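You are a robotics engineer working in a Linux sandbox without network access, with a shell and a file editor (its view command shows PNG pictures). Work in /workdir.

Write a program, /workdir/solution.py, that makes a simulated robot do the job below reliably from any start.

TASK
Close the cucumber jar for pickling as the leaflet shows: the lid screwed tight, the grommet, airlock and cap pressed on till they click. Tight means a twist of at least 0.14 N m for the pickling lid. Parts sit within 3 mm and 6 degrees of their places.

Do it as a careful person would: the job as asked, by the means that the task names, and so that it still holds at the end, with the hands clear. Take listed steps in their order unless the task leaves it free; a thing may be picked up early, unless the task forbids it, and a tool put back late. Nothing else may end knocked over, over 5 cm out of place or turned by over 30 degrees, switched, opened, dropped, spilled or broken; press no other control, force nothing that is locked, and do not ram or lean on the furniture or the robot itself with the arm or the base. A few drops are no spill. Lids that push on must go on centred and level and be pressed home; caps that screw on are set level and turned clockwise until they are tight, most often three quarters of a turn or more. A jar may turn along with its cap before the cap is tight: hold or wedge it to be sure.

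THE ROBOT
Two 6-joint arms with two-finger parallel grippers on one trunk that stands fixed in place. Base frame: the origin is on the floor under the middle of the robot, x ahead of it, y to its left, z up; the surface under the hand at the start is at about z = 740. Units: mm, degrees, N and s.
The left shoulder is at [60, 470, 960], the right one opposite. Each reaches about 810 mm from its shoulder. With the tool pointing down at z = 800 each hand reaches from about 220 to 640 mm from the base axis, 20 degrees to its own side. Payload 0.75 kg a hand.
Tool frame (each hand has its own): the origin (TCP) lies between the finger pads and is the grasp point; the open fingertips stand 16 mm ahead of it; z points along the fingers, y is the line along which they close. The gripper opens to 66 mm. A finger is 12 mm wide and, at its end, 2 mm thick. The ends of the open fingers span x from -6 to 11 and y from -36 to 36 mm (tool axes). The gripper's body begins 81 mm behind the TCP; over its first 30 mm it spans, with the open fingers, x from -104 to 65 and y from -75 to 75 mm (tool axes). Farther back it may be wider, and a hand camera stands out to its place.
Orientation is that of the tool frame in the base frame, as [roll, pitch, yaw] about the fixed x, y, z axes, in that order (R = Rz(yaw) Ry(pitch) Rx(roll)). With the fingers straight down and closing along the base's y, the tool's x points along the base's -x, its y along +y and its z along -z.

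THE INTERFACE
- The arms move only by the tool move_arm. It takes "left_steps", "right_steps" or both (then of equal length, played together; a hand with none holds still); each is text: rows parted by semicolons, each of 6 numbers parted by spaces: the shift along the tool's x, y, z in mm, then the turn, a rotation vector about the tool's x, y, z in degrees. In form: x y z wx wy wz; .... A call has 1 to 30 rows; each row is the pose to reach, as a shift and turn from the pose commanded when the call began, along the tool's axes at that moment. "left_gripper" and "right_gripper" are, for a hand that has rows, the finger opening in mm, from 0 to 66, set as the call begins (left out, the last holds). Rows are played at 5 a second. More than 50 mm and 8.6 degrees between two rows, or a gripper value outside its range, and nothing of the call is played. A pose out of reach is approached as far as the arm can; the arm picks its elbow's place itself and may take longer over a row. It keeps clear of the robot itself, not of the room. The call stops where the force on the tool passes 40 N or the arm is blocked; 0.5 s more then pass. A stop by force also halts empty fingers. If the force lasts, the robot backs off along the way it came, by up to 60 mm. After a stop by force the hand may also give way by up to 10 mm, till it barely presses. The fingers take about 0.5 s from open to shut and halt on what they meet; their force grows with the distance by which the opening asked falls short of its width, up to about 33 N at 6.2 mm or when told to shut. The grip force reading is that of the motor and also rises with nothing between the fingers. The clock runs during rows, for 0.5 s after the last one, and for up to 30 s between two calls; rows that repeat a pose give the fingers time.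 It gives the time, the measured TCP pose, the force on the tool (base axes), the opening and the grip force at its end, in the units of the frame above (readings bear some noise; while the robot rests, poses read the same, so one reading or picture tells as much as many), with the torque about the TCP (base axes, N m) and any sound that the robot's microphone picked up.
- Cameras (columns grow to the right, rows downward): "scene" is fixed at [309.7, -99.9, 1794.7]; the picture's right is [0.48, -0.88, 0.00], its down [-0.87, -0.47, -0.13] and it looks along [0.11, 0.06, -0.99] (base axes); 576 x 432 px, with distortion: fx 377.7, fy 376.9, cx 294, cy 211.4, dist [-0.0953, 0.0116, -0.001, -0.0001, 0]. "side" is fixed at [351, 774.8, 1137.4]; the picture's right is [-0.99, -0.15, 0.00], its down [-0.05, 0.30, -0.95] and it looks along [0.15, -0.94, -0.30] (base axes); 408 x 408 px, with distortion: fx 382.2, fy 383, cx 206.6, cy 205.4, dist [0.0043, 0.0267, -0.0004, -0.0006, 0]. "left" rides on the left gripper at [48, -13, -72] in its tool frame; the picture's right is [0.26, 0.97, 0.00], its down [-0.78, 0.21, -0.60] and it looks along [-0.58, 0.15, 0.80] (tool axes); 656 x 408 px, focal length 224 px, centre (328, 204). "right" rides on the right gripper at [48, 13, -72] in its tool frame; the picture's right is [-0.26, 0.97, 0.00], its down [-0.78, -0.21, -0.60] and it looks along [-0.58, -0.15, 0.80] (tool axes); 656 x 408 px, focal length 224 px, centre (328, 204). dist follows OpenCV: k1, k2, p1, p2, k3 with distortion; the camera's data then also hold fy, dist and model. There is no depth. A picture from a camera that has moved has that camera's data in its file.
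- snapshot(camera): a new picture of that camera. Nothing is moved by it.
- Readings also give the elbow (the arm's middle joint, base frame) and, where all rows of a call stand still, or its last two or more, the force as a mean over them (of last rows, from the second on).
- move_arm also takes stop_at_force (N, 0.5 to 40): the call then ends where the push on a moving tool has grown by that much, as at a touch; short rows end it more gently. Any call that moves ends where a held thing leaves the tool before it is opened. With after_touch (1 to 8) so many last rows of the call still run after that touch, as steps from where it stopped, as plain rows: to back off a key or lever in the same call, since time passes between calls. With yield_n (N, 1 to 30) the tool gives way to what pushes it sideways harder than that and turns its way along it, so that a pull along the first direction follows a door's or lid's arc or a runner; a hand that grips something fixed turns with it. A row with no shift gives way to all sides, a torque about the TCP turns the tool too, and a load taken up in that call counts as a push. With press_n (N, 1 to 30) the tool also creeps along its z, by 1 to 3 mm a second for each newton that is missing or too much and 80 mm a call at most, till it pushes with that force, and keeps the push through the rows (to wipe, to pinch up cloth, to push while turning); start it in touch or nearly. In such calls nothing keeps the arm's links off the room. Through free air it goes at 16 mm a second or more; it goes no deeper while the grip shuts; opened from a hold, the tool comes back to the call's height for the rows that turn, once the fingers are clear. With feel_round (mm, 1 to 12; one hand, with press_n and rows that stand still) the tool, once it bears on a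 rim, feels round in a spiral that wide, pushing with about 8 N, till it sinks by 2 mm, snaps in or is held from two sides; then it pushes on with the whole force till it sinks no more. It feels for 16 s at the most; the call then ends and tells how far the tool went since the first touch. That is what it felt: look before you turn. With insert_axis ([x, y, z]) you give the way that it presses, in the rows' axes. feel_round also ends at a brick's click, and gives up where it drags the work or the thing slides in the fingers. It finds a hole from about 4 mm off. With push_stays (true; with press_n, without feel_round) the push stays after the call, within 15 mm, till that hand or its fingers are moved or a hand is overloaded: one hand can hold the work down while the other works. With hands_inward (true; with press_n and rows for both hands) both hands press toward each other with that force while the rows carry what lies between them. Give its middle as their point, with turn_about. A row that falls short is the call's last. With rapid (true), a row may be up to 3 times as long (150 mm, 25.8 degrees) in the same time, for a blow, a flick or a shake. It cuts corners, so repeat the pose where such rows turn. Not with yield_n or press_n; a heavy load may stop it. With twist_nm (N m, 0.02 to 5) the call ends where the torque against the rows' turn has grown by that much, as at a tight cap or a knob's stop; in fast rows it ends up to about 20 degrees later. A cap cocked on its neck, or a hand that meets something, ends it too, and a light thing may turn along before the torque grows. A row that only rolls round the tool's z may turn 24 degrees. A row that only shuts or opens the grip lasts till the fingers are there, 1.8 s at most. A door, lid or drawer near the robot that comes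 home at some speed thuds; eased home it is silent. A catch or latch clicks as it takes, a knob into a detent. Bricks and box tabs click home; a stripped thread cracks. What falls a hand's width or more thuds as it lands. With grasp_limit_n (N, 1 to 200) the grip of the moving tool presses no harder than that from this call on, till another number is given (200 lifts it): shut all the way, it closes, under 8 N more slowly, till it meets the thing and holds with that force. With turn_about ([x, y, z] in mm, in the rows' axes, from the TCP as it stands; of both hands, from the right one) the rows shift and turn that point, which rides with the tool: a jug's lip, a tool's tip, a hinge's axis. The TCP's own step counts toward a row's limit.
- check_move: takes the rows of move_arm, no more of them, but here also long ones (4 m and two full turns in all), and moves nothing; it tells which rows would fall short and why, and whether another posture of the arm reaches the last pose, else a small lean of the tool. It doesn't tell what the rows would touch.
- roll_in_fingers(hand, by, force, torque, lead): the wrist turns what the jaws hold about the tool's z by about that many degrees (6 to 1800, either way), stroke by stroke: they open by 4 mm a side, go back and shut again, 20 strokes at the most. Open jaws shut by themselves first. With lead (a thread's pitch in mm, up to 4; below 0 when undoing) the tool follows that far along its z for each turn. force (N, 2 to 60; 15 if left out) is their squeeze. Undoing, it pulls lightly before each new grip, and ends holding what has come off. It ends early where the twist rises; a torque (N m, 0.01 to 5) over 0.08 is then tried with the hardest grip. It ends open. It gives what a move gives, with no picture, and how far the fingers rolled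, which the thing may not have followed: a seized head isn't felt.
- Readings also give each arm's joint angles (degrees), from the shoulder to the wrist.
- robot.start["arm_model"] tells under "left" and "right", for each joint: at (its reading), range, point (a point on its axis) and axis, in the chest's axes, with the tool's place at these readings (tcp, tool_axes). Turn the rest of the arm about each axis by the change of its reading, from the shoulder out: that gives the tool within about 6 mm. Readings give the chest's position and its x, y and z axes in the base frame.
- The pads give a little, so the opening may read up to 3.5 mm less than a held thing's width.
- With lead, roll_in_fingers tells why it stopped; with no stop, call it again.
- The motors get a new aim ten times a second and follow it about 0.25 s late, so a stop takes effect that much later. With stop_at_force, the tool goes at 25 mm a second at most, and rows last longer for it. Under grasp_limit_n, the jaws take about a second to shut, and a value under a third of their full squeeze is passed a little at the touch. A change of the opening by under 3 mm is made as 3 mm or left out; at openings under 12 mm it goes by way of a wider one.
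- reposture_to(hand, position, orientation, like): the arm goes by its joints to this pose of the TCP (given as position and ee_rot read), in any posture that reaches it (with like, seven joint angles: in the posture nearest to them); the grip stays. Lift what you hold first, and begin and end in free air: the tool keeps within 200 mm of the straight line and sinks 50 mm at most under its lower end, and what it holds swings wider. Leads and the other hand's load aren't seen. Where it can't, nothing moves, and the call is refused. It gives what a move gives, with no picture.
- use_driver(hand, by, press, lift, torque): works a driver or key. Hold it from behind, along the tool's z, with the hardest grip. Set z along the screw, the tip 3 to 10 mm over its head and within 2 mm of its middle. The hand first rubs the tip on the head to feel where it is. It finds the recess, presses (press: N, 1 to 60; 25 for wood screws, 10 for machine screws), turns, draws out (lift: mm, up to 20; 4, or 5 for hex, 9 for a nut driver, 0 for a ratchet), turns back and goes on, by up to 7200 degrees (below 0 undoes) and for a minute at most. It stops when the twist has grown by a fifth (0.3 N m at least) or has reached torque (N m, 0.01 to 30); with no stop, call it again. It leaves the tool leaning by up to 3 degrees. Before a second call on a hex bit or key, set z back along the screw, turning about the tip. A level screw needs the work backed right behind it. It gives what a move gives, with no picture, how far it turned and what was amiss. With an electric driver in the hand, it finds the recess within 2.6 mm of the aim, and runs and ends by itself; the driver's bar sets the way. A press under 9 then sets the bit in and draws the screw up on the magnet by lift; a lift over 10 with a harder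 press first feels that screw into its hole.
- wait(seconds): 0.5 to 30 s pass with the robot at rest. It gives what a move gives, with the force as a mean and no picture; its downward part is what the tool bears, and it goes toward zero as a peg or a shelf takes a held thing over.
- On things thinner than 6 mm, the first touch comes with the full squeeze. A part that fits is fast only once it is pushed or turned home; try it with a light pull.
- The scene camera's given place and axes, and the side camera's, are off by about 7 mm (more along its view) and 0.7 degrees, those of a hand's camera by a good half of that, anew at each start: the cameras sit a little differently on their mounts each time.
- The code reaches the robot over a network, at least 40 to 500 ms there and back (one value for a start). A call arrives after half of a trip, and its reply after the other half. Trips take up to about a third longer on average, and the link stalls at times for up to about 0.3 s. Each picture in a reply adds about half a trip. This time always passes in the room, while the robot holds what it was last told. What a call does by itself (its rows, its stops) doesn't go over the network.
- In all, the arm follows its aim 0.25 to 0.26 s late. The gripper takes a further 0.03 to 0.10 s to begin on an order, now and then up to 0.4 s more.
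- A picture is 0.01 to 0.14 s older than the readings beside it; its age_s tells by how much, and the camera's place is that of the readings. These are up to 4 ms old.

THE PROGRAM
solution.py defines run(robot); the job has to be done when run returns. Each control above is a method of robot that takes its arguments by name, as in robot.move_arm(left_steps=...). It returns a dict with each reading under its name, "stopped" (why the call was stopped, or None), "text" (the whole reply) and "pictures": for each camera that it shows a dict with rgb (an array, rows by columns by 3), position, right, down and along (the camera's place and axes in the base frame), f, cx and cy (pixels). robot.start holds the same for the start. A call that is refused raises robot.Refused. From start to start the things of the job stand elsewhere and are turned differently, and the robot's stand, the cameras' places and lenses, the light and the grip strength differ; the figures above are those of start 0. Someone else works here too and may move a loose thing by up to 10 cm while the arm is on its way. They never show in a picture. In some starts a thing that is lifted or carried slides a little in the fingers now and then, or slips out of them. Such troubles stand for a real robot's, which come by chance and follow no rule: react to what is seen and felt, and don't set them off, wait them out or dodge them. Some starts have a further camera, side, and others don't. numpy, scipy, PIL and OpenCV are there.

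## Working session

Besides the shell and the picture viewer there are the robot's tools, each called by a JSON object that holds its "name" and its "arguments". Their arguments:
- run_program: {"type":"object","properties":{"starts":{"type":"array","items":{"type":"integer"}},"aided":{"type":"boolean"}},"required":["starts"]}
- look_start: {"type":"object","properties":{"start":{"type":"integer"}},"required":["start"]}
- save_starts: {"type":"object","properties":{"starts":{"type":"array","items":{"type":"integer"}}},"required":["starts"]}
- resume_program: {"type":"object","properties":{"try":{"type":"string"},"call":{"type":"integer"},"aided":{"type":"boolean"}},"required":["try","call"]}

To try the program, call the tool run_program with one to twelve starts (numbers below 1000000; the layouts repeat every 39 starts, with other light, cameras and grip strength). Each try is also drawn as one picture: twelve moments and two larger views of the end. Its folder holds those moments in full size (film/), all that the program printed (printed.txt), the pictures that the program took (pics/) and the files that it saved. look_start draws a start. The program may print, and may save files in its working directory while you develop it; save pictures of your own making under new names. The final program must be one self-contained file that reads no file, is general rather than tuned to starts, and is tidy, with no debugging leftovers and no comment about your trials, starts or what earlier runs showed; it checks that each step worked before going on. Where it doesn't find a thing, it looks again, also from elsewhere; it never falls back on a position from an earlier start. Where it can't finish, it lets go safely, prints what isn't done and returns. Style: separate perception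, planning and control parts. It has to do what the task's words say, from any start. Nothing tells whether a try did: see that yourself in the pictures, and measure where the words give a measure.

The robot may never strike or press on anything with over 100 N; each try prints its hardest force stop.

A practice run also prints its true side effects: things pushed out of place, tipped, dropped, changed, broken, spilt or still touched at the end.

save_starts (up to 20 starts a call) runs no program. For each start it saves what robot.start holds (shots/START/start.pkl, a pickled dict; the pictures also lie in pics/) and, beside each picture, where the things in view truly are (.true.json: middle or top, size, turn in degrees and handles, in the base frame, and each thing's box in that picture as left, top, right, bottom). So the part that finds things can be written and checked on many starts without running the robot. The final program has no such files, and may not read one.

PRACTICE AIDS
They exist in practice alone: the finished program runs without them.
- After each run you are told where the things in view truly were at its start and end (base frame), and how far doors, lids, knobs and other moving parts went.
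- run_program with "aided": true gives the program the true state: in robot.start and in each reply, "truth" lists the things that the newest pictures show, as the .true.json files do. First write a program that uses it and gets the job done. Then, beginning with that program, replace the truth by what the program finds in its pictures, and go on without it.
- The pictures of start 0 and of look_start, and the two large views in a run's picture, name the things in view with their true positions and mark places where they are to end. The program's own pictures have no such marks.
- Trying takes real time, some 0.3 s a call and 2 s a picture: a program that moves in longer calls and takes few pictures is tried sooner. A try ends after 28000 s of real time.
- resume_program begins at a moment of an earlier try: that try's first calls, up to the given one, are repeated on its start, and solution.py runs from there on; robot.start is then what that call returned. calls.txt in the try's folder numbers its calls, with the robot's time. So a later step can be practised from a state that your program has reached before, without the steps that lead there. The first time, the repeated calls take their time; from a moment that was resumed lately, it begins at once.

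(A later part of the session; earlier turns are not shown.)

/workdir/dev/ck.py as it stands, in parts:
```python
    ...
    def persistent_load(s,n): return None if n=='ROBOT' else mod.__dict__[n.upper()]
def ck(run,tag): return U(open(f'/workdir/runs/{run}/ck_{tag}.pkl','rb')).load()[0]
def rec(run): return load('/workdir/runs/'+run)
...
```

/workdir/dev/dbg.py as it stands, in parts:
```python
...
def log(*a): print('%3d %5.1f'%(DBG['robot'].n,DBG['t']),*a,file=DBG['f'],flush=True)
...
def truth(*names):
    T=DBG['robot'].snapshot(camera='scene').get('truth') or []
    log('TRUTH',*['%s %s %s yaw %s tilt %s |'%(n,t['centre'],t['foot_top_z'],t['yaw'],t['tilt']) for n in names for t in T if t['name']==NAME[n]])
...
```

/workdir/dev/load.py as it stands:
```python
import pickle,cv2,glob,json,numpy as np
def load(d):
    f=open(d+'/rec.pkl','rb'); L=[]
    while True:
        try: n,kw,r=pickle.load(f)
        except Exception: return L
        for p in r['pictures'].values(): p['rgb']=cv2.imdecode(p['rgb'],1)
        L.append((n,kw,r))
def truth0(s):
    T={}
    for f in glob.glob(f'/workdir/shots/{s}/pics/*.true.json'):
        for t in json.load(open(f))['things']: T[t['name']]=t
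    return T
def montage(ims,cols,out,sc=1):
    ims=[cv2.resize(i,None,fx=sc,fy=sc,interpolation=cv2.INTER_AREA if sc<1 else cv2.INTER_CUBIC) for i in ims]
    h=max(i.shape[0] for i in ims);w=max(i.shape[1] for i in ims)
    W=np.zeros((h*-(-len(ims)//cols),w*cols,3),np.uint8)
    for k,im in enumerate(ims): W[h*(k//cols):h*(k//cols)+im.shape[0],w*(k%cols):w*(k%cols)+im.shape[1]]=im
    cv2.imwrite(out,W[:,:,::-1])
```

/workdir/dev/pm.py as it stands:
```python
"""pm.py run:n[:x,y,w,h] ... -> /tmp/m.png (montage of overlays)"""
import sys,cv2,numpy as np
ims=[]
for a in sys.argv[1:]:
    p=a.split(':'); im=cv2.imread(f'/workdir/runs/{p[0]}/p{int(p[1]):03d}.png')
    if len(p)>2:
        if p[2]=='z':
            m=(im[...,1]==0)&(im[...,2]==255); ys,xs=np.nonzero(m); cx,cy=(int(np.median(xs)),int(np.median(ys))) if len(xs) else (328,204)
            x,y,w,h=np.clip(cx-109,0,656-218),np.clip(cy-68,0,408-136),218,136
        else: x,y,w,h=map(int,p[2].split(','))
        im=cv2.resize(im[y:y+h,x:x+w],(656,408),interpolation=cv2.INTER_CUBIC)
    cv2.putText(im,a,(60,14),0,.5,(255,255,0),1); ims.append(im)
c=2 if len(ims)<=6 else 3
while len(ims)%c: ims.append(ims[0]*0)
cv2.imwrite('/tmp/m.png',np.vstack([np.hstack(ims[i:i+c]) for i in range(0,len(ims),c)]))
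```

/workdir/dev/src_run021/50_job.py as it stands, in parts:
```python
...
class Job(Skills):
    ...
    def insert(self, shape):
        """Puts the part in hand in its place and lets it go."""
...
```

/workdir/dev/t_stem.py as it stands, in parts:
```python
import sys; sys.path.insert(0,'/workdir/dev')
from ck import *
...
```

```bash
cd /workdir && cat > dev/tr.py <<'E'
"""tr.py run from to [name..]: log lines between two call numbers, with the truth."""
import sys; sys.path.insert(0,'/workdir/dev')
from load import *
run,a,b=sys.argv[1],int(sys.argv[2]),int(sys.argv[3]); names=sys.argv[4:]
L=load('/workdir/runs/'+run); done=set(); last={}
for line in open(f'/workdir/runs/{run}/log.txt'):
    try: n=int(line.split()[0])
    except Exception: continue
    if a<=n<=b:
        w=line.split(); o=' '.join(w[:1]+w[2:])[:150].replace('[ ','[')
        if n not in done and n<len(L):
            done.add(n)
            for t in L[n][2].get('truth') or []:
                s='%s t%s'%(np.array(t['centre'],int),t.get('tilt'))
                if any(t['name'].endswith(x) for x in names) and last.get(t['name'])!=s: o+='  T %s %s'%(t['name'].split()[-1][:3],s); last[t['name']]=s
        if w[2]=='off': print('   ',' '.join(w[2:]),end='\n')
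        else: print(o)
E
python3 dev/tr.py 021_start9 160 215 grommet
```

```text
160 mv r 3 p [342.8 -142.9 952.2] F [-1. 0.3 -1.5] tz -0.06 g 54.9 0.1  T gro [462 -65 748] t0
160 INSPECT
161 mv r 3 p [342.6 -143.5 976.8] F [-1. -1.3 -2.1] tz -0.06 g 49.7 0.2
162 fit p162 lid 0.95/0.95/0.95 d [0.4 0.4 0.1] 0.5 deg foot [340.7 -135.1 891.6]
162 CHECKPOINT grommet call 162
162 PICK grommet right tilt 6 head 50 cost 0.6 [464. -62.3 748.4]
163 mv r 15 p [460. -64.2 826.6] F [-2.8 -2.3 0.3] tz -0.03 g 37.8 0.1
164 fit p164 grommet 0.86/1.00/1.00 d [0.8 0.2 0.7] 0.0 deg foot [464.8 -62.2 740.7]
164 fit p164 grommet 0.86/1.00/1.00 d [0. -0. 0.1] 0.0 deg foot [464.8 -62.2 740.9]
165 mv r 3 p [461.8 -63.5 777.2] F [0.4 -0.3 1.3] tz -0.03 g 37.8 0.0
166 fit p166 grommet 0.87/1.00/1.00 d [-0.2 -0.4 -0.3] 0.0 deg foot [464.6 -62.6 740.6]
167 mv r 3 p [461.8 -66.5 765. ] F [-1. -1.3 1.5] tz -0.04 g 37.8 0.0
    off [-1.7 -0.9 -3.2]
168 mv r 2 p [464.7 -64.7 768.3] F [-4.6 -4.9 0.5] tz 0.07 g 37.8 0.0
    off [1.3 1. 0. ]
169 mv r 2 p [464.3 -65.2 768.6] F [-4.8 -4.8 0.4] tz 0.05 g 37.8 0.1
    off [0.8 0.4 0.4]
170 mv r 9 p [465.7 -63.2 769.7] F [-0.5 -0.1 0.9] tz 0.01 g 23.1 3.0  T gro [463 -64 748] t0
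170 HELD [3.5 0. 1. ] [-0.11 -0. -0.99]
171 mv r 4 p [462.7 -64.7 819.6] F [0.8 1.6 -2.7] tz 0.0 g 23.1 2.4  T gro [459 -65 799] t2
172 fit p172 grommet 0.51/0.70/0.95 d [1. 0.9 0.4] 0.2 deg foot [462.1 -63.2 791. ] BAD
172 fit p172 grommet 0.56/0.72/0.96 d [1.8 2.6 -1.9] 1.9 deg foot [462.9 -61.4 788.7]
172 fit p172 grommet 0.62/0.72/0.97 d [2.7 3.5 -2.7] 7.0 deg foot [463.8 -60.5 787.9]
172 INSERT
173 mv r 9 p [299.9 -88.1 1044.1] F [3.5 4.9 1.5] tz 0.12 g 23.1 2.7  T gro [ 293  -86 1023] t2
174 fit p174 grommet 0.50/0.70/0.96 d [1. 0.8 0.6] 0.3 deg foot [296.4 -84.6 1015.7] BAD
174 fit p174 grommet 0.60/0.72/0.96 d [1.7 2.6 -1.5] 3.5 deg foot [297.1 -82.7 1013.5]
174 fit p174 grommet 0.62/0.73/0.97 d [3. 3.8 -2.7] 8.6 deg foot [298.4 -81.6 1012.4]
174 fit p174 lid 0.89/1.00/0.97 d [-0.8 0.3 0.1] 0.0 deg foot [339.9 -134.9 891.7]
175 mv r 4 p [343.7 -134.4 977.3] F [2. 3.7 0. ] tz -0.07 g 23.1 2.1  T gro [ 338 -133  956] t2
176 mv r 3 p [342.6 -137. 962.1] F [0.2 2.8 1.1] tz -0.04 g 25.2 4.4  T gro [ 337 -135  941] t2
177 fit p177 grommet 0.86/0.74/0.98 d [0.7 1.3 0.4] 0.8 deg foot [340.3 -133.2 933.8]  T gro [ 337 -136  941] t2
177 fit p177 grommet 0.83/0.73/0.98 d [1.2 1.9 -0.1] 3.0 deg foot [340.8 -132.7 933.2]
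177 fit p177 grommet 0.84/0.74/0.97 d [1.2 1.9 -0.2] 3.3 deg foot [340.8 -132.6 933.2]
177 fit p177 lid 0.70/0.48/1.00 d [0.7 -0.3 -0.1] 0.0 deg foot [340.6 -135.2 891.6]
178 mv r 2 p [343.9 -137.9 960. ] F [0.5 0.3 1.4] tz 0.05 g 25.2 4.8  T gro [ 338 -137  939] t2
    off [ 0.5 -0.3 10.6]
179 mv r 2 p [343. -138.7 955.8] F [-1.5 -1.8 -0.1] tz 0.04 g 25.2 5.1  T gro [ 338 -138  934] t1
    off [-0.7 -1.5 6.5]
180 mv r 2 p [344. -136.7 953.2] F [0.1 0.1 2.1] tz 0.03 g 25.2 2.9  T gro [ 338 -137  932] t3
    off [0.4 0.9 3.8]
181 mv r 2 p [344.2 -136.8 951. ] F [0.4 1. 3. ] tz 0.01 g 24.8 1.7  T gro [ 337 -138  929] t2
    off [0.7 0.9 1.6]
182 mv r 2 p [343.2 -138. 946.6] F [0.6 0.4 0.4] tz 0.03 g 24.1 3.6 {'stopped': 'stopped in row 2 (right hand): the held thing left the tool; the com  T gro [ 337 -138  929] t0
182 TROUBLE the hand has met something: stopped in row 2 (right hand): the held thing left the tool; the commanded pose is now the measured one
182 BACK_OFF
183 mv r 3 p [343.3 -137.9 946.6] F [0.7 0.7 0.9] tz 0.02 g 24.1 3.5
184 mv r 4 p [342.8 -139.1 1003.9] F [-0.2 1. -2.1] tz 0.0 g 23.8 3.1  T gro [ 337 -138  986] t0
184 FIND_JAR
185 mv r 12 p [305.2 -537.5 1111.5] F [2.9 -1.1 2.1] tz -0.06 g 23.8 3.1  T gro [ 303 -537 1093] t4
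186 mv l 19 p [303.9 -101.4 1028. ] F [-2. 4.6 -1.4] tz 0.02 g 66.1 0.0  T gro [ 302 -537 1093] t4
187 fit p187 lid 0.90/0.87/0.95 d [-0.3 0.6 0.6] 0.0 deg foot [340.2 -134.6 892.1]
187 INSERT
188 mv l 19 p [307.6 542.5 1113.4] F [3.2 0.1 1.4] tz 0.06 g 66.1 0.1
189 mv r 14 p [348.4 -69.1 1009.2] F [-2.2 -3.7 -2.2] tz 0.01 g 23.8 3.0  T gro [341 -67 990] t0
190 fit p190 grommet 0.89/0.70/0.95 d [1.8 0.4 2.4] 0.8 deg foot [344.9 -63.9 981.8]
190 fit p190 lid 0.91/1.00/0.99 d [0.3 -0.2 -0.5] 0.0 deg foot [340.6 -134.8 891.7]
191 mv r 4 p [346.3 -137.5 975.3] F [3.2 3.7 0.9] tz -0.04 g 23.8 2.8  T gro [ 339 -135  957] t0
192 mv r 2 p [344.8 -141.1 960.7] F [2.8 4.3 -0.1] tz 0.0 g 23.8 3.6  T gro [ 338 -139  942] t0
193 fit p193 grommet 0.47/0.70/1.00 d [1.8 0.3 0.5] 0.3 deg foot [341.4 -136.2 931.5] BAD
193 fit p193 grommet 0.80/0.69/0.97 d [1.6 0.5 3.2] 1.8 deg foot [341.2 -136.1 934.2]
193 fit p193 grommet 0.80/0.69/0.97 d [1.5 0.5 3.2] 1.8 deg foot [341.2 -136. 934.2]
193 SLID [-1.9 0.2 -3. ] 1.8 deg
193 fit p193 lid 0.66/0.51/0.96 d [-0.1 -0.1 -0.3] 0.0 deg foot [340.4 -135. 891.3]
194 mv r 2 p [344.4 -139.9 959.1] F [1.5 4.7 0.6] tz -0.06 g 23.8 3.3  T gro [ 337 -137  941] t1
    off [ 0.3 0.9 12.2]
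195 mv r 2 p [344.3 -141.2 955.9] F [3. 3.7 -0.2] tz -0.09 g 23.8 3.1  T gro [ 337 -138  938] t1
    off [ 0.2 -0.4 9. ]
196 mv r 2 p [343.9 -141.1 951.6] F [2.7 4.4 0.1] tz -0.04 g 23.8 3.2  T gro [ 337 -139  933] t1
    off [-0.1 -0.2 4.7]
197 mv r 2 p [344.1 -141.1 950.5] F [2.8 3. 0.3] tz -0.04 g 23.8 3.5  T gro [ 337 -138  932] t1
    off [ 0.2 -0.2 3.6]
198 mv r 2 p [343.9 -140.7 947.2] F [2.3 3.1 1.4] tz -0.07 g 23.8 3.5  T gro [ 337 -138  929] t2
    off [-0.1 0.5 0.3]
199 mv r 2 p [343.9 -140.8 947.1] F [2.9 4.3 2.9] tz -0.06 g 23.8 3.3  T gro [ 337 -138  929] t1
    off [-0. 0.5 0.2]
200 mv r 2 p [344.1 -141.1 946.7] F [2.7 5. 4.1] tz -0.07 g 24.1 3.4  T gro [ 337 -138  929] t0
    off [ 0.3 0.2 -0.2]
201 mv r 3 p [344.1 -140.9 946.8] F [0.6 2.2 2. ] tz -0.04 g 24.1 3.1
202 fit p202 grommet 0.77/0.70/1.00 d [0.2 -0.1 0.1] 0.3 deg foot [341.1 -135.1 921.1]  T gro [ 337 -138  929] t1
202 fit p202 grommet 0.78/0.70/1.00 d [0.1 -0.2 0.2] 0.6 deg foot [341. -135.2 921.1]
202 fit p202 grommet 0.77/0.70/1.00 d [0.2 -0.1 0.1] 0.3 deg foot [341.1 -135.1 921.1]
202 LOWERED True
202 LEAVE
203 mv r 2 p [344.1 -141. 946.8] F [1.6 2.2 0.5] tz -0.01 g 38.1 0.0  T gro [ 337 -138  929] t0
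204 mv r 3 p [345. -141.7 983.6] F [0.7 -0.5 -2.3] tz 0.03 g 38.1 0.1
204 INSPECT
205 mv r 2 p [345.1 -141.7 984.4] F [1.2 1.9 -0.4] tz 0.02 g 50.0 0.1
206 fit p206 lid 0.90/0.86/1.00 d [0.2 -0.2 0.3] 0.0 deg foot [340.6 -135.2 891.7]
206 fit p206 grommet 0.93/1.00/1.00 d [0.4 -0.3 0.2] 0.6 deg foot [341. -135.4 920.7]
206 PRESS_HOME
207 mv r 12 p [339.6 -135.5 979.5] F [3.5 3.6 0.3] tz -0.06 g 14.0 0.0
208 mv r 3 p [339.1 -137.4 962.5] F [-0.6 1.8 2. ] tz -0.06 g 14.0 0.0
209 mv r 2 p [340.5 -138.4 959. ] F [0.1 0.7 3.7] tz -0.05 g 14.0 0.1
    off [ 0.6 -1.1 4.5]
210 mv r 2 p [339.3 -137.6 956.8] F [-1. -0.3 0.1] tz -0.03 g 14.0 0.0
    off [-0.8 -0.2 2.3]
211 mv r 2 p [341.4 -137.2 955.2] F [-0.1 1. 0.8] tz -0.03 g 14.0 0.0
    off [1.5 0.2 0.7]
212 mv r 2 p [341.2 -136.8 952.9] F [0.5 0.6 9.1] tz -0.02 g 14.0 0.1  T gro [ 337 -137  929] t0
    off [ 1.2 0.7 -1.7]
213 mv r 2 p [341.3 -136.9 952.8] F [1.1 -0.4 10.2] tz -0.03 g 14.0 0.1
    off [ 1.4 0.7 -1.8]
214 mv r 2 p [341.2 -137.2 952.7] F [1.4 -1.1 12.3] tz -0.07 g 14.0 0.1  T gro [ 337 -137  929] t1
    off [ 1.3 0.5 -1.9]
215 mv r 4 p [341.2 -137.2 952.6] F [0. -0.2 13.8] tz -0.02 g 14.0 0.1
```

```bash
cd /workdir && python3 dev/tr.py 021_start14 268 304 float airlock | cut -c1-150
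```

```text
268 mv r 2 p [463.6 -95.2 784.9] F [-0.7 -0.6 1.1] tz 0.03 g 31.2 0.0  T flo [464 -90 761] t0  T air [337  18 963] t0
    off [ 0.3 -0.2 -2.6]
269 mv r 4 p [463.5 -95.3 784.8] F [-0.2 -0.7 1.1] tz 0.02 g 22.4 8.9  T flo [463 -90 761] t0
269 HELD [-0.8 0. -2.6] [-0.31 0. -0.95]
270 mv r 4 p [462.3 -95.7 840. ] F [-0.6 -0.4 -2. ] tz -0.03 g 22.4 8.5  T flo [462 -91 816] t0
271 fit p271 float 1.00/0.70/0.95 d [0.1 0.2 -0. ] 0.7 deg foot [468.4 -93.3 794.7]
271 INSERT
272 mv r 12 p [289.6 13.6 1106.9] F [-3.5 -5.7 -4. ] tz 0.04 g 22.4 8.8  T flo [ 289   19 1084] t1
273 fit p273 float 0.97/0.70/0.98 d [-0.1 0.1 0.1] 0.6 deg foot [295.2 18.3 1062. ]
273 fit p273 lid 0.93/0.57/1.00 d [-0.5 -0.4 0.4] 0.0 deg foot [343.2 16. 891. ]
274 mv r 4 p [336.5 10.8 1083.1] F [-1.7 -2.8 -0.7] tz -0.06 g 22.4 8.7  T flo [ 336   16 1060] t1
275 mv r 2 p [337.5 12.6 1056.3] F [2.9 7. 2.2] tz 0.01 g 22.4 8.7  T flo [ 337   18 1033] t0
276 fit p276 float 0.97/0.70/0.99 d [-0.1 0.1 0.1] 0.6 deg foot [343.3 16.1 1010.7]
276 fit p276 lid 0.99/0.37/1.00 d [0. -0.5 -0.1] 0.0 deg foot [343.2 15.5 890.9]
276 fit p276 airlock 0.95/0.90/0.96 d [-0.7 -1. -0. ] 0.0 deg foot [342.5 15. 917. ]
277 mv r 2 p [337.3 11.9 1055.9] F [3.6 6.6 3.3] tz -0.07 g 22.4 8.2  T flo [ 337   17 1032] t1
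    off [ 0.6 0.5 29.8]
278 mv r 2 p [336.1 10.6 1053. ] F [1.9 3.9 0.5] tz -0.09 g 22.4 8.4  T flo [ 335   16 1030] t0
    off [-0.7 -1. 26.9]
279 mv r 3 p [337. 11.8 1043.3] F [3.2 6.2 2.7] tz 0.0 g 22.4 8.1  T flo [ 336   17 1020] t0
    off [ 0.2 0.2 17.2]
280 mv r 3 p [336.4 11.5 1031.2] F [3.5 6.8 1.9] tz 0.01 g 22.4 8.7  T flo [ 335   16 1008] t0
    off [-0.7 -0.5 5. ]
281 mv r 2 p [336.4 12.1 1029.2] F [3.1 5.2 1.8] tz -0.03 g 22.4 8.4  T flo [ 336   17 1006] t0
    off [-0.6 0.2 3. ]
282 mv r 2 p [337.9 11.6 1024.1] F [4.2 6.2 1.5] tz 0.03 g 22.4 8.5  T flo [ 337   17 1001] t0
    off [ 1.2 -0.3 -2.1]
283 fit p283 float 0.92/0.70/0.66 d [0. 0.3 -0. ] 0.7 deg foot [343.6 15. 978.9]
283 LOWERED True
283 LEAVE
283 CENTRE
284 mv r 2 p [336.4 12. 1024.6] F [4.2 5.9 1.7] tz 0.02 g 22.4 8.8  T flo [ 336   17 1001] t0
    off [-0.6 0.4 -1.5]
285 mv r 2 p [337.7 11.2 1024.6] F [3.8 4.6 0.6] tz 0.0 g 22.4 8.0  T flo [ 337   16 1001] t0
    off [ 1. -0.5 -1.5]
286 mv r 2 p [336.9 10.7 1025.4] F [4.4 6.9 1.8] tz 0.06 g 22.4 8.3  T flo [ 336   16 1002] t0
    off [ 0.3 -0.8 -0.7]
287 mv r 2 p [335.4 11.6 1025.7] F [2.2 4.6 0.5] tz 0.01 g 22.4 8.9  T flo [ 335   17 1002] t1
    off [-1.6 0.4 -0.4]
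288 mv r 2 p [336.5 11.1 1025.8] F [0.5 2.8 0.2] tz -0.02 g 22.4 8.9  T flo [ 336   16 1002] t1
    off [-0.2 -0.3 -0.3]
289 mv r 2 p [336.5 12. 1026.2] F [1.9 3.5 0.6] tz 0.02 g 31.6 0.1  T flo [337  15 972] t0
290 mv r 3 p [336.5 11.1 1084.5] F [-3.8 -5.8 -3.6] tz 0.1 g 31.6 0.0
290 INSPECT
291 mv r 3 p [342.4 20.8 1089.3] F [-2.7 -5.8 -2.4] tz 0.01 g 50.4 0.1
292 fit p292 float 0.54/1.00/0.43 d [0.1 0.2 1.2] 3.8 deg foot [342.6 15.3 951.2] BAD
292 TROUBLE the float does not show in its place
292 BACK_OFF
293 mv r 3 p [343.2 21.4 1090.8] F [1.5 0.7 0.1] tz 0.03 g 50.4 0.0
293 FIND_JAR
294 mv r 3 p [328.3 2.5 1081.3] F [-1.2 -5. -2.8] tz 0.03 g 65.6 0.0
295 fit p295 lid 0.86/0.64/1.00 d [0.7 0.8 0.1] 0.0 deg foot [343.2 15.8 891.2]
295 LOCATE
296 mv r 4 p [329.9 26.1 1110.2] F [3.6 4.9 2.8] tz 0.09 g 65.6 0.1
297 fit p297 float 0.74/0.69/0.66 d [-0.2 -3. 0.2] 0.5 deg foot [343.1 12.8 950.2]
297 fit p297 float 0.65/1.00/0.71 d [11.8 8. -0.4] 12.7 deg foot [355.1 23.9 949.6]
297 fit p297 float 0.67/0.92/0.47 d [0.3 -2.6 0.2] 1.5 deg foot [343.5 13.3 981.2]
297 fit p297 float 0.66/1.00/0.50 d [5.5 3. 0.4] 17.6 deg foot [348.8 18.8 981.4]
297 fit p297 float 0.52/1.00/0.27 d [-0.9 -2.5 -3.9] 0.9 deg foot [342.3 13.3 1004.1] BAD
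297 fit p297 float 0.41/1.00/0.37 d [-6.1 -0.1 -4.6] 14.5 deg foot [337.1 15.8 1003.4] BAD
297 INSPECT
298 mv r 3 p [339.4 19.3 1104.8] F [4.2 8.1 3.1] tz -0.06 g 49.6 0.0
299 fit p299 float 0.70/0.72/0.55 d [-2.3 -2.3 0.8] 2.6 deg foot [341. 13.5 951. ]
299 CHECKPOINT cap call 299
299 PICK cap right tilt -18 head 45 cost 1.1 [252.3 -287.5 746. ]
300 mv r 13 p [247.4 -284.7 816. ] F [2.1 3.6 -2.2] tz 0.04 g 52.4 0.1
301 fit p301 cap 0.96/1.00/1.00 d [-0.4 -0.1 0.5] 0.0 deg foot [251.9 -287.6 740.5]
301 fit p301 cap 0.96/1.00/1.00 d [-0.2 -0.1 0.3] 0.0 deg foot [251.9 -287.6 740.3]
302 mv r 3 p [250. -284.5 770.8] F [0.3 0.3 1.7] tz -0.02 g 52.4 0.0
303 fit p303 cap 0.93/1.00/1.00 d [0. 0.1 -0. ] 0.0 deg foot [252. -287.5 740.2]
304 mv r 3 p [251.2 -283.6 762.4] F [-0.6 -0.3 1.5] tz -0.04 g 52.4 0.0
    off [-0.7 0.4 0. ]
```

```bash
cd /workdir && python3 dev/tr.py 021_start15 164 200 grommet | grep -v "^    off" | cut -c1-170; python3 dev/pm.py 021_start15:178 021_start15:180 021_start15:182 021_start15:184 2>&1 | tail -1
```

```text
164 fit p164 lid 0.93/0.97/0.98 d [0.6 -0.6 -0.4] 0.8 deg foot [348.5 -52.8 890.6]  T gro [369  76 748] t0
164 CHECKPOINT grommet call 164
164 PICK grommet left tilt 18 head 295 cost 1.1 [372.3 78.8 748.4]
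165 mv r 16 p [306.7 -537.7 1110.8] F [3.7 -0.9 1.2] tz 0.02 g 50.2 0.0
166 mv l 16 p [367.8 76.6 827.5] F [1. 0.4 1.7] tz -0.03 g 37.4 0.1
167 fit p167 grommet 0.95/1.00/1.00 d [-0.2 1.4 0.9] 0.0 deg foot [372.1 80.2 740.9]
167 fit p167 grommet 0.95/1.00/1.00 d [-0.1 -0.8 0.2] 0.0 deg foot [372. 79.4 741.1]
168 mv l 3 p [363.4 79.8 773.7] F [-0.5 0. 2.1] tz 0.05 g 37.4 0.1
169 fit p169 grommet 0.91/1.00/1.00 d [-0.3 0.1 -0.8] 0.0 deg foot [371.8 79.5 740.3]
170 mv l 2 p [365.4 77.6 767. ] F [-0.7 1.5 0.8] tz 0.05 g 37.4 0.1
171 mv l 9 p [366.2 77.1 767.3] F [0.3 -0.1 2. ] tz -0.03 g 20.2 3.8  T gro [370  76 749] t0
171 HELD [0.6 -0. -0.6] [-0.32 0. -0.95]
172 mv l 4 p [366.4 76.7 822.8] F [1.2 -1.1 -2. ] tz -0.01 g 12.6 0.1 {'stopped': 'stopped in row 4 (left hand): the held thing left the tool; the co  T gro [361 158 752]
172 TROUBLE the arm did not get there: stopped in row 4 (left hand): the held thing left the tool; the commanded pose is now the measured one
172 BACK_OFF
173 mv l 3 p [365.8 76.1 823.6] F [0.3 -0.3 0.2] tz 0.01 g 0.0 0.0  T gro [361 163 752] t90
174 mv l 4 p [366.4 76.4 881.5] F [-0.1 0. -2.6] tz -0.07 g 0.0 0.1
174 TROUBLE the grommet has slipped out of the fingers
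174 FIND_JAR
175 mv l 9 p [335.3 -44.8 993.8] F [-2.8 7.8 -2.3] tz -0.04 g 65.6 0.1
176 fit p176 lid 0.87/1.00/0.97 d [0.3 1.1 -0.2] 0.0 deg foot [348.8 -51.6 890.4]
176 LOCATE
177 mv l 4 p [338. -66.4 1034.6] F [4. -5.9 1.1] tz -0.03 g 65.6 0.0
178 fit p178 lid 0.92/0.66/0.89 d [-0.2 -0.2 0.7] 0.0 deg foot [348.6 -51.8 891.2]
178 fit p178 grommet 0.33/1.00/0.19 d [2.1 -3.2 -0.6] 2.5 deg foot [350.8 -54.9 918.4] BAD
178 fit p178 grommet 0.46/0.86/0.15 d [-8.8 -1.5 2.4] 10.4 deg foot [340. -53.2 921.4] BAD
178 fit p178 grommet 0.26/1.00/0.16 d [0.9 -4. 2.6] 2.1 deg foot [349.6 -55.6 923.1] BAD
178 fit p178 grommet 0.42/0.86/0.15 d [-8.6 -2.4 0.5] 8.5 deg foot [340.2 -54. 921. ] BAD
178 fit p178 grommet 0.27/1.00/0.14 d [1.3 -1.8 1.5] 2.1 deg foot [350.1 -53.5 928. ] BAD
178 fit p178 grommet 0.34/0.85/0.15 d [-8.9 -0. -0.5] 8.5 deg foot [339.9 -51.7 926. ] BAD
178 SWEEP
179 mv l 11 p [262.6 194.9 1062.7] F [2.1 -3.5 1.1] tz -0.02 g 65.6 0.1
181 mv l 6 p [429.2 191.6 1053.5] F [-6. 3. -1.8] tz 0.06 g 65.6 0.0
182 PICK grommet left tilt 30 head 35 cost 2.0 [363.7 164.4 750.8]
183 mv l 12 p [365.7 174.3 817.3] F [1.9 0.4 -0.2] tz -0.09 g 37.6 0.2
184 fit p184 grommet 0.54/1.00/0.89 d [-0.4 -0.9 0. ] 5.1 deg foot [360.1 157.3 746.4] BAD
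184 TROUBLE the grommet is not where it was
184 BACK_OFF
185 mv l 3 p [365.1 174.7 817.2] F [-1.3 1.5 -0.9] tz 0.06 g 37.6 0.1
186 mv l 4 p [366.4 174.9 876.5] F [-1. 0.3 -2.7] tz 0.02 g 37.6 0.0
186 LOCATE
187 mv l 16 p [392.1 152. 835.7] F [0.2 1.3 -0.6] tz 0.02 g 65.6 0.0
188 fit p188 grommet 0.38/1.00/0.92 d [-0.9 -0.7 -0.2] 2.5 deg foot [359.5 157.5 746.1] BAD
188 SWEEP
189 mv l 8 p [261.7 198.2 1057.6] F [0.8 -0.7 -0.6] tz -0.05 g 65.6 0.0
191 mv l 6 p [427.5 190.9 1052.6] F [-5.4 3.1 -2.5] tz 0.08 g 65.6 0.0
193 mv l 6 p [443.2 296.5 1036.9] F [3.9 -2.9 0.7] tz -0.02 g 65.6 0.0
194 PICK grommet left tilt 12 head 335 cost 1.0 [366. 167.2 748.4]
195 mv l 9 p [363.9 163.3 828. ] F [2.2 -0.8 -0.3] tz -0.02 g 37.6 0.0
196 fit p196 grommet 0.45/1.00/0.85 d [-0. -0. -0.6] 0.0 deg foot [366. 167.1 739.4] BAD
196 TROUBLE the grommet is not where it was
196 BACK_OFF
197 mv l 3 p [363.4 162.4 827.8] F [0.5 -1.2 -0.1] tz -0.02 g 37.6 0.1
198 mv l 4 p [363.6 162.3 886.1] F [0. -0.4 -2. ] tz 0.01 g 37.6 0.0
198 LOCATE
199 mv l 6 p [392.9 134.6 859.1] F [-3.7 3.3 -0.3] tz 0.03 g 65.6 0.1
200 fit p200 grommet 0.47/1.00/0.79 d [-0.2 0.6 -0.1] 0.0 deg foot [365.9 167.8 739.9] BAD
200 SWEEP
```

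```bash
cd /workdir && cat dev/pm.py | head -20; python3 dev/pm.py 021_start15:169:3 021_start15:184:4 021_start15:188:4 021_start15:196:4 021_start15:200:4 021_start9:172:3
```

```text
"""pm.py run:n[:x,y,w,h] ... -> /tmp/m.png (montage of overlays)"""
import sys,cv2,numpy as np
ims=[]
for a in sys.argv[1:]:
    p=a.split(':'); im=cv2.imread(f'/workdir/runs/{p[0]}/p{int(p[1]):03d}.png')
    if len(p)>2:
        if p[2]=='z':
            m=(im[...,1]==0)&(im[...,2]==255); ys,xs=np.nonzero(m); cx,cy=(int(np.median(xs)),int(np.median(ys))) if len(xs) else (328,204)
            x,y,w,h=np.clip(cx-109,0,656-218),np.clip(cy-68,0,408-136),218,136
        else: x,y,w,h=map(int,p[2].split(','))
        im=cv2.resize(im[y:y+h,x:x+w],(656,408),interpolation=cv2.INTER_CUBIC)
    cv2.putText(im,a,(60,14),0,.5,(255,255,0),1); ims.append(im)
c=2 if len(ims)<=6 else 3
while len(ims)%c: ims.append(ims[0]*0)
cv2.imwrite('/tmp/m.png',np.vstack([np.hstack(ims[i:i+c]) for i in range(0,len(ims),c)]))Traceback (most recent call last):
  File "/workdir/dev/pm.py", line 10, in <module>
    else: x,y,w,h=map(int,p[2].split(','))
          ^^^^^^^
ValueError: not enough values to unpack (expected 4, got 1)
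```

View /tmp/m.png

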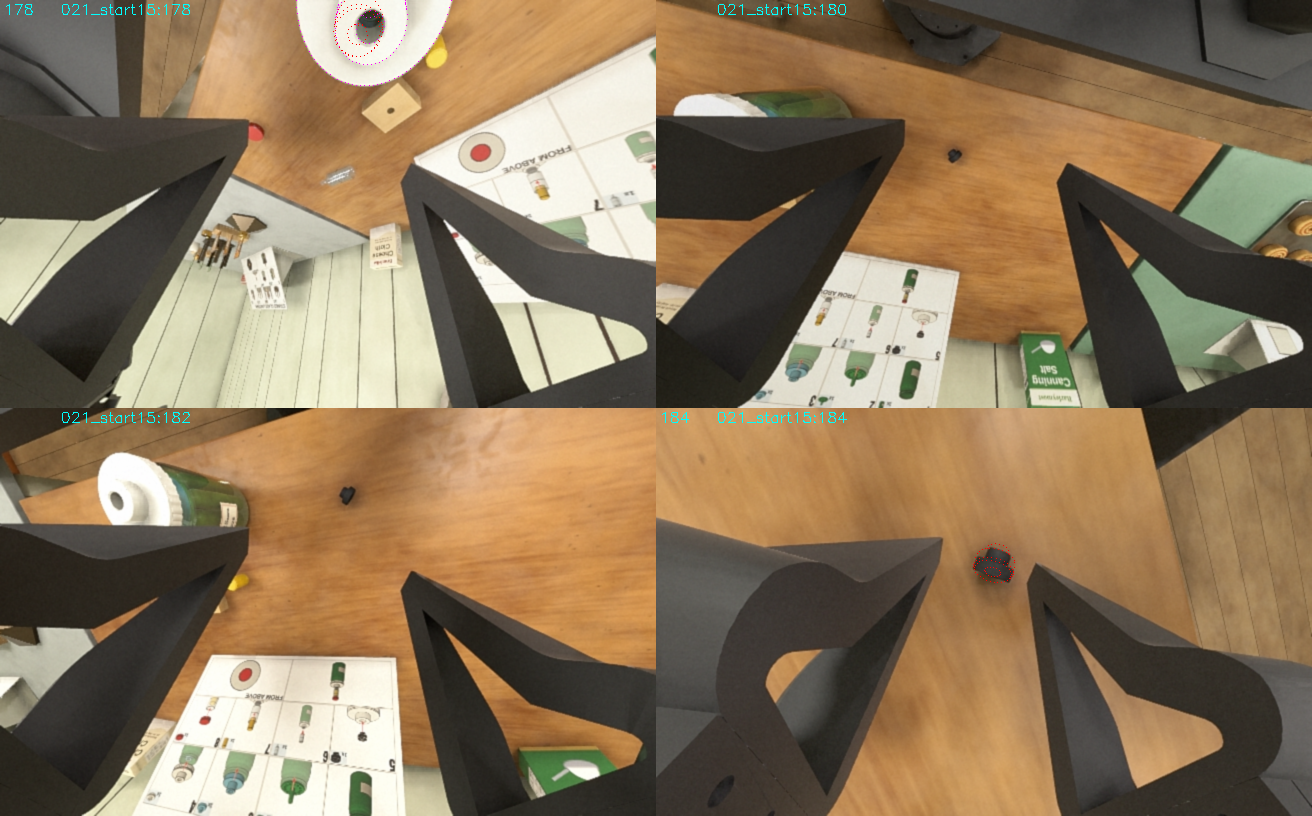

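```bash
cd /workdir; python3 dev/tr.py 021_start11 155 190 grommet | grep -v " lid " | cut -c1-140
```

```text
155 fit p155 grommet 0.85/1.00/0.83 d [-0.5 0.5 1. ] 0.0 deg foot [423.9 -303.9 741. ]  T gro [ 426 -301  748] t0
155 fit p155 grommet 0.85/1.00/0.83 d [0.4 -0. 0.2] 0.0 deg foot [424.3 -303.9 741.2]
156 mv r 3 p [433.8 -308.2 827.9] F [-0.8 -0.3 0.9] tz -0.01 g 38.1 0.1
157 mv r 3 p [431.5 -308.7 774.2] F [-3.6 -0.1 1.8] tz -0.01 g 38.1 0.1
158 fit p158 grommet 0.81/1.00/1.00 d [0.2 0.1 -1. ] 0.0 deg foot [424.5 -303.8 740.1]
159 mv r 2 p [431.7 -307.3 767.1] F [-2.8 -1.3 1.3] tz -0.01 g 38.1 0.1
    off [ 0.4 -0.8 -0.2]
160 mv r 9 p [431.9 -307.1 766.8] F [-2.4 -0.8 2.2] tz -0.01 g 23.4 3.3  T gro [ 427 -300  749] t0
160 HELD [-0.9 0. 0.1] [-0.59 -0. -0.81]
161 mv r 4 p [433.5 -307.1 824.1] F [0.8 0. -2. ] tz -0.01 g 23.1 3.0  T gro [ 428 -300  806] t1
162 fit p162 grommet 0.58/0.69/0.93 d [0. 0.6 -0.4] 0.4 deg foot [426.7 -302.6 797.1]  T gro [ 428 -300  806] t0
162 fit p162 grommet 0.79/0.69/0.96 d [-2. 3.2 -1.9] 1.7 deg foot [424.6 -300. 795.5]
162 fit p162 grommet 0.82/0.68/0.96 d [-2.2 3.7 -2.1] 2.0 deg foot [424.4 -299.5 795.3]
162 SLID [-2.2 -0.3 4.2] 2.0 deg
162 INSERT
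163 mv r 14 p [363.3 113.5 1009.3] F [-3.6 -5.8 -2. ] tz 0.01 g 23.1 2.9  T gro [368 118 988] t3
164 fit p164 grommet 0.76/0.70/1.00 d [-0.1 0.1 -0.2] 0.8 deg foot [370.5 118.8 979.3]  T gro [369 119 990] t3
164 fit p164 grommet 0.78/0.70/1.00 d [0.5 0.8 -0.6] 1.5 deg foot [371.1 119.5 978.9]
164 fit p164 grommet 0.78/0.71/1.00 d [0.7 1. -0.7] 1.7 deg foot [371.2 119.6 978.8]
165 mv r 3 p [394.1 114.3 982.7] F [-2.1 -4.5 -0.2] tz 0.02 g 23.1 2.3  T gro [399 119 961] t2
166 mv r 3 p [394.6 115.3 958.1] F [-2.8 -3. -0.4] tz -0.06 g 25.5 4.7  T gro [400 120 937] t3
167 fit p167 grommet 0.82/0.79/1.00 d [-0.4 -0.5 0.1] 1.1 deg foot [401. 118.8 926.2]  T gro [399 120 937] t3
167 fit p167 grommet 0.88/0.79/1.00 d [-0.9 -1.2 0.7] 1.1 deg foot [400.5 118.1 926.7]
167 fit p167 grommet 0.89/0.79/1.00 d [-1. -1.2 0.7] 1.1 deg foot [400.4 118. 926.8]
168 mv r 2 p [396.6 115.5 957.1] F [-0.1 -1.1 0.6] tz 0.04 g 25.5 3.7  T gro [402 120 936] t3
    off [-0.1 0.7 4.9]
169 mv r 2 p [397.7 117.4 953.1] F [3.8 7. 4.3] tz 0.04 g 25.8 4.4  T gro [403 122 934] t15
    off [1.1 3. 1. ]
170 mv r 2 p [395.4 113.2 949.8] F [0.1 0.8 1.3] tz 0.03 g 23.7 10.1 {'stopped': 'stopped in row 2 (right hand): the held thing left the too
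170 TROUBLE the hand has met something: stopped in row 2 (right hand): the held thing left the tool; the commanded pose is now the measured 
170 BACK_OFF
171 mv r 3 p [395.2 113.7 949.3] F [2.1 3.4 1.1] tz 0.0 g 24.0 4.1  T gro [403 122 933] t14
172 mv r 3 p [394.4 112.1 1006.2] F [-4.8 -8.7 -1.7] tz 0.04 g 24.0 4.5  T gro [402 121 990] t13
172 FIND_JAR
173 mv r 20 p [310.9 -543. 1126.6] F [2.9 -0.2 2.6] tz -0.07 g 24.0 4.1  T gro [ 313 -543 1108] t46
174 mv l 14 p [411.2 111.1 996.6] F [-5.9 6.1 -3.2] tz -0.01 g 66.0 0.0
175 INSERT
176 mv l 14 p [301.7 542.8 1112.3] F [1.7 0. 2. ] tz 0.06 g 66.0 0.0  T gro [ 312 -543 1108] t46
177 mv r 20 p [370.4 112.2 1010.5] F [-2.7 -4.2 -1.9] tz -0.01 g 24.0 4.0  T gro [375 123 994] t12
178 fit p178 grommet 0.19/0.72/0.69 d [0.3 0.6 1.4] 0.8 deg foot [374.7 118.7 980. ] BAD  T gro [375 122 994] t12
178 fit p178 grommet 0.78/0.78/0.92 d [0.7 1.6 6.5] 9.7 deg foot [375. 119.7 985.1]
178 fit p178 grommet 0.77/0.78/0.92 d [0.4 0.8 6.9] 10.7 deg foot [374.8 118.9 985.5]
178 SLID [-4.5 -0.2 -5.2] 10.7 deg
179 mv r 4 p [401.3 110. 959.9] F [4.5 6.2 -0.7] tz -0.04 g 24.0 4.2  T gro [404 124 946] t2
180 mv r 2 p [400.4 109.4 952.4] F [3.9 6.6 -1.3] tz -0.01 g 24.0 4.3  T gro [404 123 939] t1
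181 fit p181 grommet 0.80/0.78/0.96 d [0.1 0. -0.1] 0.8 deg foot [403.6 121.6 930.2]  T gro [403 123 939] t1
181 fit p181 grommet 0.80/0.78/0.96 d [0.2 0.3 -0.2] 1.1 deg foot [403.7 121.9 930.2]
181 fit p181 grommet 0.80/0.78/0.96 d [0.1 0.1 -0.1] 0.9 deg foot [403.6 121.7 930.2]
182 mv r 2 p [399.6 107.3 951.8] F [4.2 6.3 -0.1] tz 0.05 g 24.0 3.8  T gro [403 121 938] t1
    off [-1. -0.9 8.9]
183 mv r 2 p [401.7 108.1 953.5] F [3.9 5.3 -1. ] tz 0.01 g 24.0 4.2  T gro [405 122 940] t1
    off [ 1.3 -0. 10.8]
184 mv r 2 p [400.4 107.5 952.7] F [2.3 3.2 -1.4] tz 0.02 g 24.0 4.1  T gro [404 121 939] t1
    off [-0.1 -0.7 9.9]
185 mv r 2 p [400.6 109.3 954.1] F [3. 4.5 0.2] tz -0.01 g 24.0 4.6  T gro [404 124 941] t0
    off [ 0. 1.4 11.5]
186 mv r 2 p [400.4 107. 950.1] F [1.6 3.3 -0.1] tz -0.04 g 24.0 4.8  T gro [404 121 936] t1
    off [-0.1 -1.2 7.3]
187 mv r 2 p [400.4 108.3 951.4] F [4.2 5.7 -0.4] tz 0.03 g 24.0 4.8  T gro [404 123 938] t1
    off [-0.1 0.4 8.8]
188 mv r 2 p [399.9 108.2 949.6] F [3.5 6.2 0.2] tz 0.0 g 24.0 4.2  T gro [403 123 936] t1
    off [-0.7 0.3 7. ]
189 mv r 2 p [400.5 107.8 948.9] F [3.8 4.1 -0.6] tz 0.04 g 24.0 4.8  T gro [404 122 936] t1
    off [ 0.1 -0.1 6.3]
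190 mv r 2 p [401. 108. 947.5] F [3.5 3.9 1.8] tz 0.02 g 23.7 3.8  T gro [404 124 934] t2
    off [0.7 0.3 5.1]
```

```bash
cd /workdir && python3 dev/tr.py 021_start11 191 200 grommet | grep -v " lid " | cut -c1-130; echo ...; python3 dev/tr.py 021_start11 286 322 grommet | grep -v " lid \|^    off" | cut -c1-130
```

```text
191 mv r 2 p [400.9 107.9 947.4] F [3.4 5.7 2.9] tz 0.01 g 23.7 4.1  T gro [404 123 934] t2
    off [0.7 0.3 5.1]
192 mv r 2 p [400.8 107.7 947.3] F [4.3 6.5 2.7] tz 0.0 g 23.7 4.0
    off [0.7 0.2 5.1]
193 mv r 2 p [400.6 107.3 947.3] F [0.8 2.4 2.8] tz 0.01 g 23.7 3.5  T gro [404 123 934] t1
    off [ 0.5 -0.2 5.1]
194 mv r 2 p [400.6 107. 947.2] F [4.4 5.8 5.3] tz 0.05 g 23.7 3.5  T gro [404 123 934] t2
    off [ 0.4 -0.3 5.2]
195 mv r 3 p [399.9 107.3 948.9] F [-2.6 -3.7 -0.9] tz 0.0 g 23.7 3.7  T gro [403 123 935] t2
196 fit p196 grommet 0.78/0.77/0.98 d [-0.4 -0.4 -0.4] 0.0 deg foot [403. 120.1 926.9]  T gro [403 123 936] t2
196 fit p196 grommet 0.84/0.75/0.98 d [-0.9 -2. -0.1] 0.6 deg foot [402.4 118.5 927.2]
196 fit p196 grommet 0.84/0.75/0.98 d [-1. -2.1 -0.1] 0.7 deg foot [402.4 118.3 927.3]
196 LOWERED False
197 mv r 3 p [401.8 107.8 956.7] F [-3.1 -5.1 -0.2] tz 0.02 g 23.7 4.3  T gro [405 123 943] t2
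198 fit p198 grommet 0.77/0.77/0.95 d [-0.2 0.4 -0.4] 0.3 deg foot [405.3 120.1 933.8]  T gro [405 123 942] t2
198 fit p198 grommet 0.80/0.78/0.96 d [0.3 2.3 -0.9] 0.7 deg foot [405.9 122. 933.4]
198 fit p198 grommet 0.77/0.79/0.96 d [0.4 2.6 -1. ] 1.0 deg foot [406. 122.3 933.3]
199 mv r 2 p [400.8 108.7 956.6] F [-2. -2.1 1.2] tz -0.07 g 23.7 3.4  T gro [404 124 943] t2
    off [-0.2 1. 13.9]
200 mv r 2 p [400.9 107.1 950.3] F [-3. -4. 0.3] tz 0.03 g 23.7 3.9  T gro [404 122 936] t2
    off [-0.2 -0.9 7.3]
...
286 mv r 2 p [389.1 120.7 943.4] F [0.6 5.1 5.2] tz -0.02 g 23.7 4.0  T gro [409 124 936] t12
287 mv r 3 p [389. 120.4 943.6] F [-1.8 -3.4 -0.7] tz 0.05 g 23.7 3.8
288 fit p288 grommet 0.50/0.74/1.00 d [0.2 0.2 0.7] 0.2 deg foot [406.4 119.6 926.8] BAD  T gro [409 123 936] t12
288 fit p288 grommet 0.72/0.75/0.97 d [1.3 0.6 1.5] 8.9 deg foot [407.6 119.9 927.7]
288 fit p288 grommet 0.74/0.75/0.97 d [2.5 0.9 1.5] 9.9 deg foot [408.8 120.2 927.6]
288 SLID [-2.6 0.1 1.5] 9.9 deg
288 LOWERED False
289 mv r 2 p [389.3 120. 951.6] F [-2.6 -7.1 -0.3] tz 0.01 g 23.7 3.8  T gro [410 123 943] t11
290 fit p290 grommet 0.66/0.75/0.94 d [0.2 0.1 0.1] 0.5 deg foot [408.8 119.8 935.3]  T gro [409 123 943] t11
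290 fit p290 grommet 0.68/0.75/0.95 d [1.7 0.3 0.1] 0.5 deg foot [410.3 120. 935.3]
290 fit p290 grommet 0.67/0.75/0.95 d [2.1 0.3 0.1] 0.4 deg foot [410.7 120.1 935.3]
291 mv r 2 p [380.5 122.2 948.9] F [-2.8 -7.6 -0.1] tz -0.02 g 23.7 4.2  T gro [400 125 939] t6
292 mv r 2 p [386.4 119.6 945.6] F [-1.5 -4.2 0.7] tz -0.06 g 23.7 4.1  T gro [405 122 935] t4
293 mv r 2 p [387. 120.1 946.7] F [-3.9 -7.2 0.5] tz -0.07 g 23.7 3.7  T gro [406 123 935] t3
294 mv r 2 p [387.2 120.3 946.9] F [-2.1 -3.7 2.4] tz -0.06 g 23.7 3.6  T gro [406 123 935] t2
295 mv r 2 p [387.4 119.8 945.6] F [-5.4 -8.4 3.1] tz 0.01 g 23.7 4.2  T gro [405 123 935] t6
296 mv r 2 p [387.3 119.9 945.3] F [-4.2 -9.7 3.7] tz 0.04 g 23.7 4.6  T gro [405 123 935] t7
297 mv r 3 p [386.8 120.9 946. ] F [-0.5 -2.6 0.1] tz -0.06 g 23.7 3.8  T gro [405 124 935] t7
298 fit p298 grommet 0.56/0.75/1.00 d [-0. 0.1 1. ] 1.8 deg foot [403.2 120.4 927.1]
298 fit p298 grommet 0.75/0.74/1.00 d [0.5 0.2 0.9] 4.8 deg foot [403.7 120.5 927.1]
298 fit p298 grommet 0.73/0.74/1.00 d [0.4 0.2 0.9] 4.8 deg foot [403.6 120.5 927.1]
298 SLID [-1. 0. -0.2] 4.8 deg
298 LOWERED False
299 mv r 2 p [388.4 120.4 953.4] F [-2. -8.8 -0.6] tz -0.02 g 23.7 3.9  T gro [406 123 942] t6
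300 fit p300 grommet 0.65/0.74/0.98 d [0.3 0. 0. ] 0.3 deg foot [404.7 119.2 934. ]
300 fit p300 grommet 0.68/0.74/0.99 d [2. 0.3 -0.2] 0.2 deg foot [406.4 119.4 933.8]
300 fit p300 grommet 0.82/0.75/0.99 d [5.1 0.8 -1. ] 4.0 deg foot [409.6 119.9 933.1]
300 SLID [-2.8 -0.6 4.4] 4.0 deg
300 TROUBLE a pose is out of reach
300 BACK_OFF
301 mv r 3 p [388. 120.3 953.5] F [-0.4 -1. 0.6] tz -0.01 g 23.7 4.2
302 mv r 4 p [347.6 110.5 992.1] F [2.9 8.2 0.3] tz 0.08 g 23.7 3.6  T gro [366 113 981] t6
302 FIND_JAR
303 mv r 20 p [306. -542.8 1117.9] F [2.9 0.1 2.2] tz -0.06 g 23.7 4.0  T gro [ 309 -542 1099] t42
304 mv l 14 p [413.9 111. 997.8] F [-6.2 6.1 -2.2] tz -0.04 g 66.0 0.0  T gro [ 308 -542 1099] t42
305 INSERT
306 mv l 14 p [302.3 542.6 1111.3] F [2.9 0.4 1.6] tz 0.02 g 66.0 0.0  T gro [ 308 -542 1098] t42
307 mv r 19 p [389.2 86.8 1003.1] F [-2.9 -5.5 -1.6] tz 0.04 g 23.7 3.9  T gro [402  94 988] t6
308 fit p308 grommet 0.71/0.78/0.97 d [-0.2 -0.4 -0.2] 1.5 deg foot [403.8 92.3 978.8]  T gro [402  95 988] t6
308 fit p308 grommet 0.84/0.78/0.98 d [-0.4 -0.6 -0.4] 3.3 deg foot [403.6 92.1 978.7]
308 fit p308 grommet 0.85/0.78/0.98 d [-0.6 -0.6 -0.3] 3.5 deg foot [403.4 92.1 978.8]
309 mv r 3 p [392.3 109.9 974.3] F [-2.5 -7.1 -0.3] tz 0.04 g 23.7 3.6  T gro [405 117 959] t6
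310 mv r 3 p [389.1 113. 956.3] F [0.7 0.4 2.1] tz 0.05 g 23.7 3.8  T gro [402 121 941] t6
311 fit p311 grommet 0.71/0.78/0.97 d [-0.2 -0.4 -0.3] 1.5 deg foot [403.8 118.4 931.4]  T gro [402 120 941] t6
311 fit p311 grommet 0.81/0.78/0.99 d [-0.6 -0.7 -0.3] 3.3 deg foot [403.3 118.1 931.4]
311 fit p311 grommet 0.81/0.78/0.99 d [-0.8 -0.8 -0.2] 3.5 deg foot [403.2 118. 931.4]
312 mv r 2 p [388.4 113.6 951.6] F [0.5 -0.1 0.8] tz -0.05 g 23.7 4.2  T gro [401 121 937] t6
313 mv r 2 p [388.8 114.1 949.7] F [-2.5 -5.8 2.6] tz 0.01 g 23.7 3.8  T gro [402 121 935] t8
314 mv r 2 p [389.9 114.6 948.6] F [-1.7 -6.2 2.6] tz 0.04 g 24.0 4.7  T gro [403 122 934] t14
315 mv r 2 p [390.6 115.2 947.5] F [1.2 0.8 4.6] tz 0.04 g 23.7 3.7  T gro [403 122 933] t14
316 mv r 2 p [390.8 115.3 947.2] F [1.9 3. 9.5] tz -0.1 g 23.7 3.9  T gro [404 122 933] t14
317 mv r 3 p [390.9 115.5 947.4] F [2. 4.3 3.2] tz -0.01 g 23.7 4.3  T gro [404 123 933] t14
318 fit p318 grommet 0.42/0.77/0.83 d [0.3 -0.2 1. ] 0.8 deg foot [406.2 120.9 924.5] BAD
318 fit p318 grommet 0.57/0.76/0.95 d [-4.6 -3.4 0.5] 9.4 deg foot [401.3 117.7 923.9]
318 fit p318 grommet 0.67/0.81/0.94 d [-0.1 -0.5 -0.5] 13.1 deg foot [405.9 120.6 922.9]
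318 LOWERED True
318 LEAVE
319 mv r 2 p [390. 115.8 946.1] F [2.1 4.3 1. ] tz 0.01 g 37.8 0.0  T gro [404 122 929] t0
320 mv r 3 p [388.9 116.9 984.2] F [-1.1 0.5 0. ] tz -0.04 g 37.8 0.1
320 INSPECT
321 mv r 4 p [388.8 93.8 1044.1] F [1.6 4.3 -0.2] tz -0.02 g 49.8 0.1
322 fit p322 grommet 0.91/1.00/1.00 d [0.3 0.2 0.3] 1.2 deg foot [403.7 119.3 920.8]
322 PRESS_HOME
```

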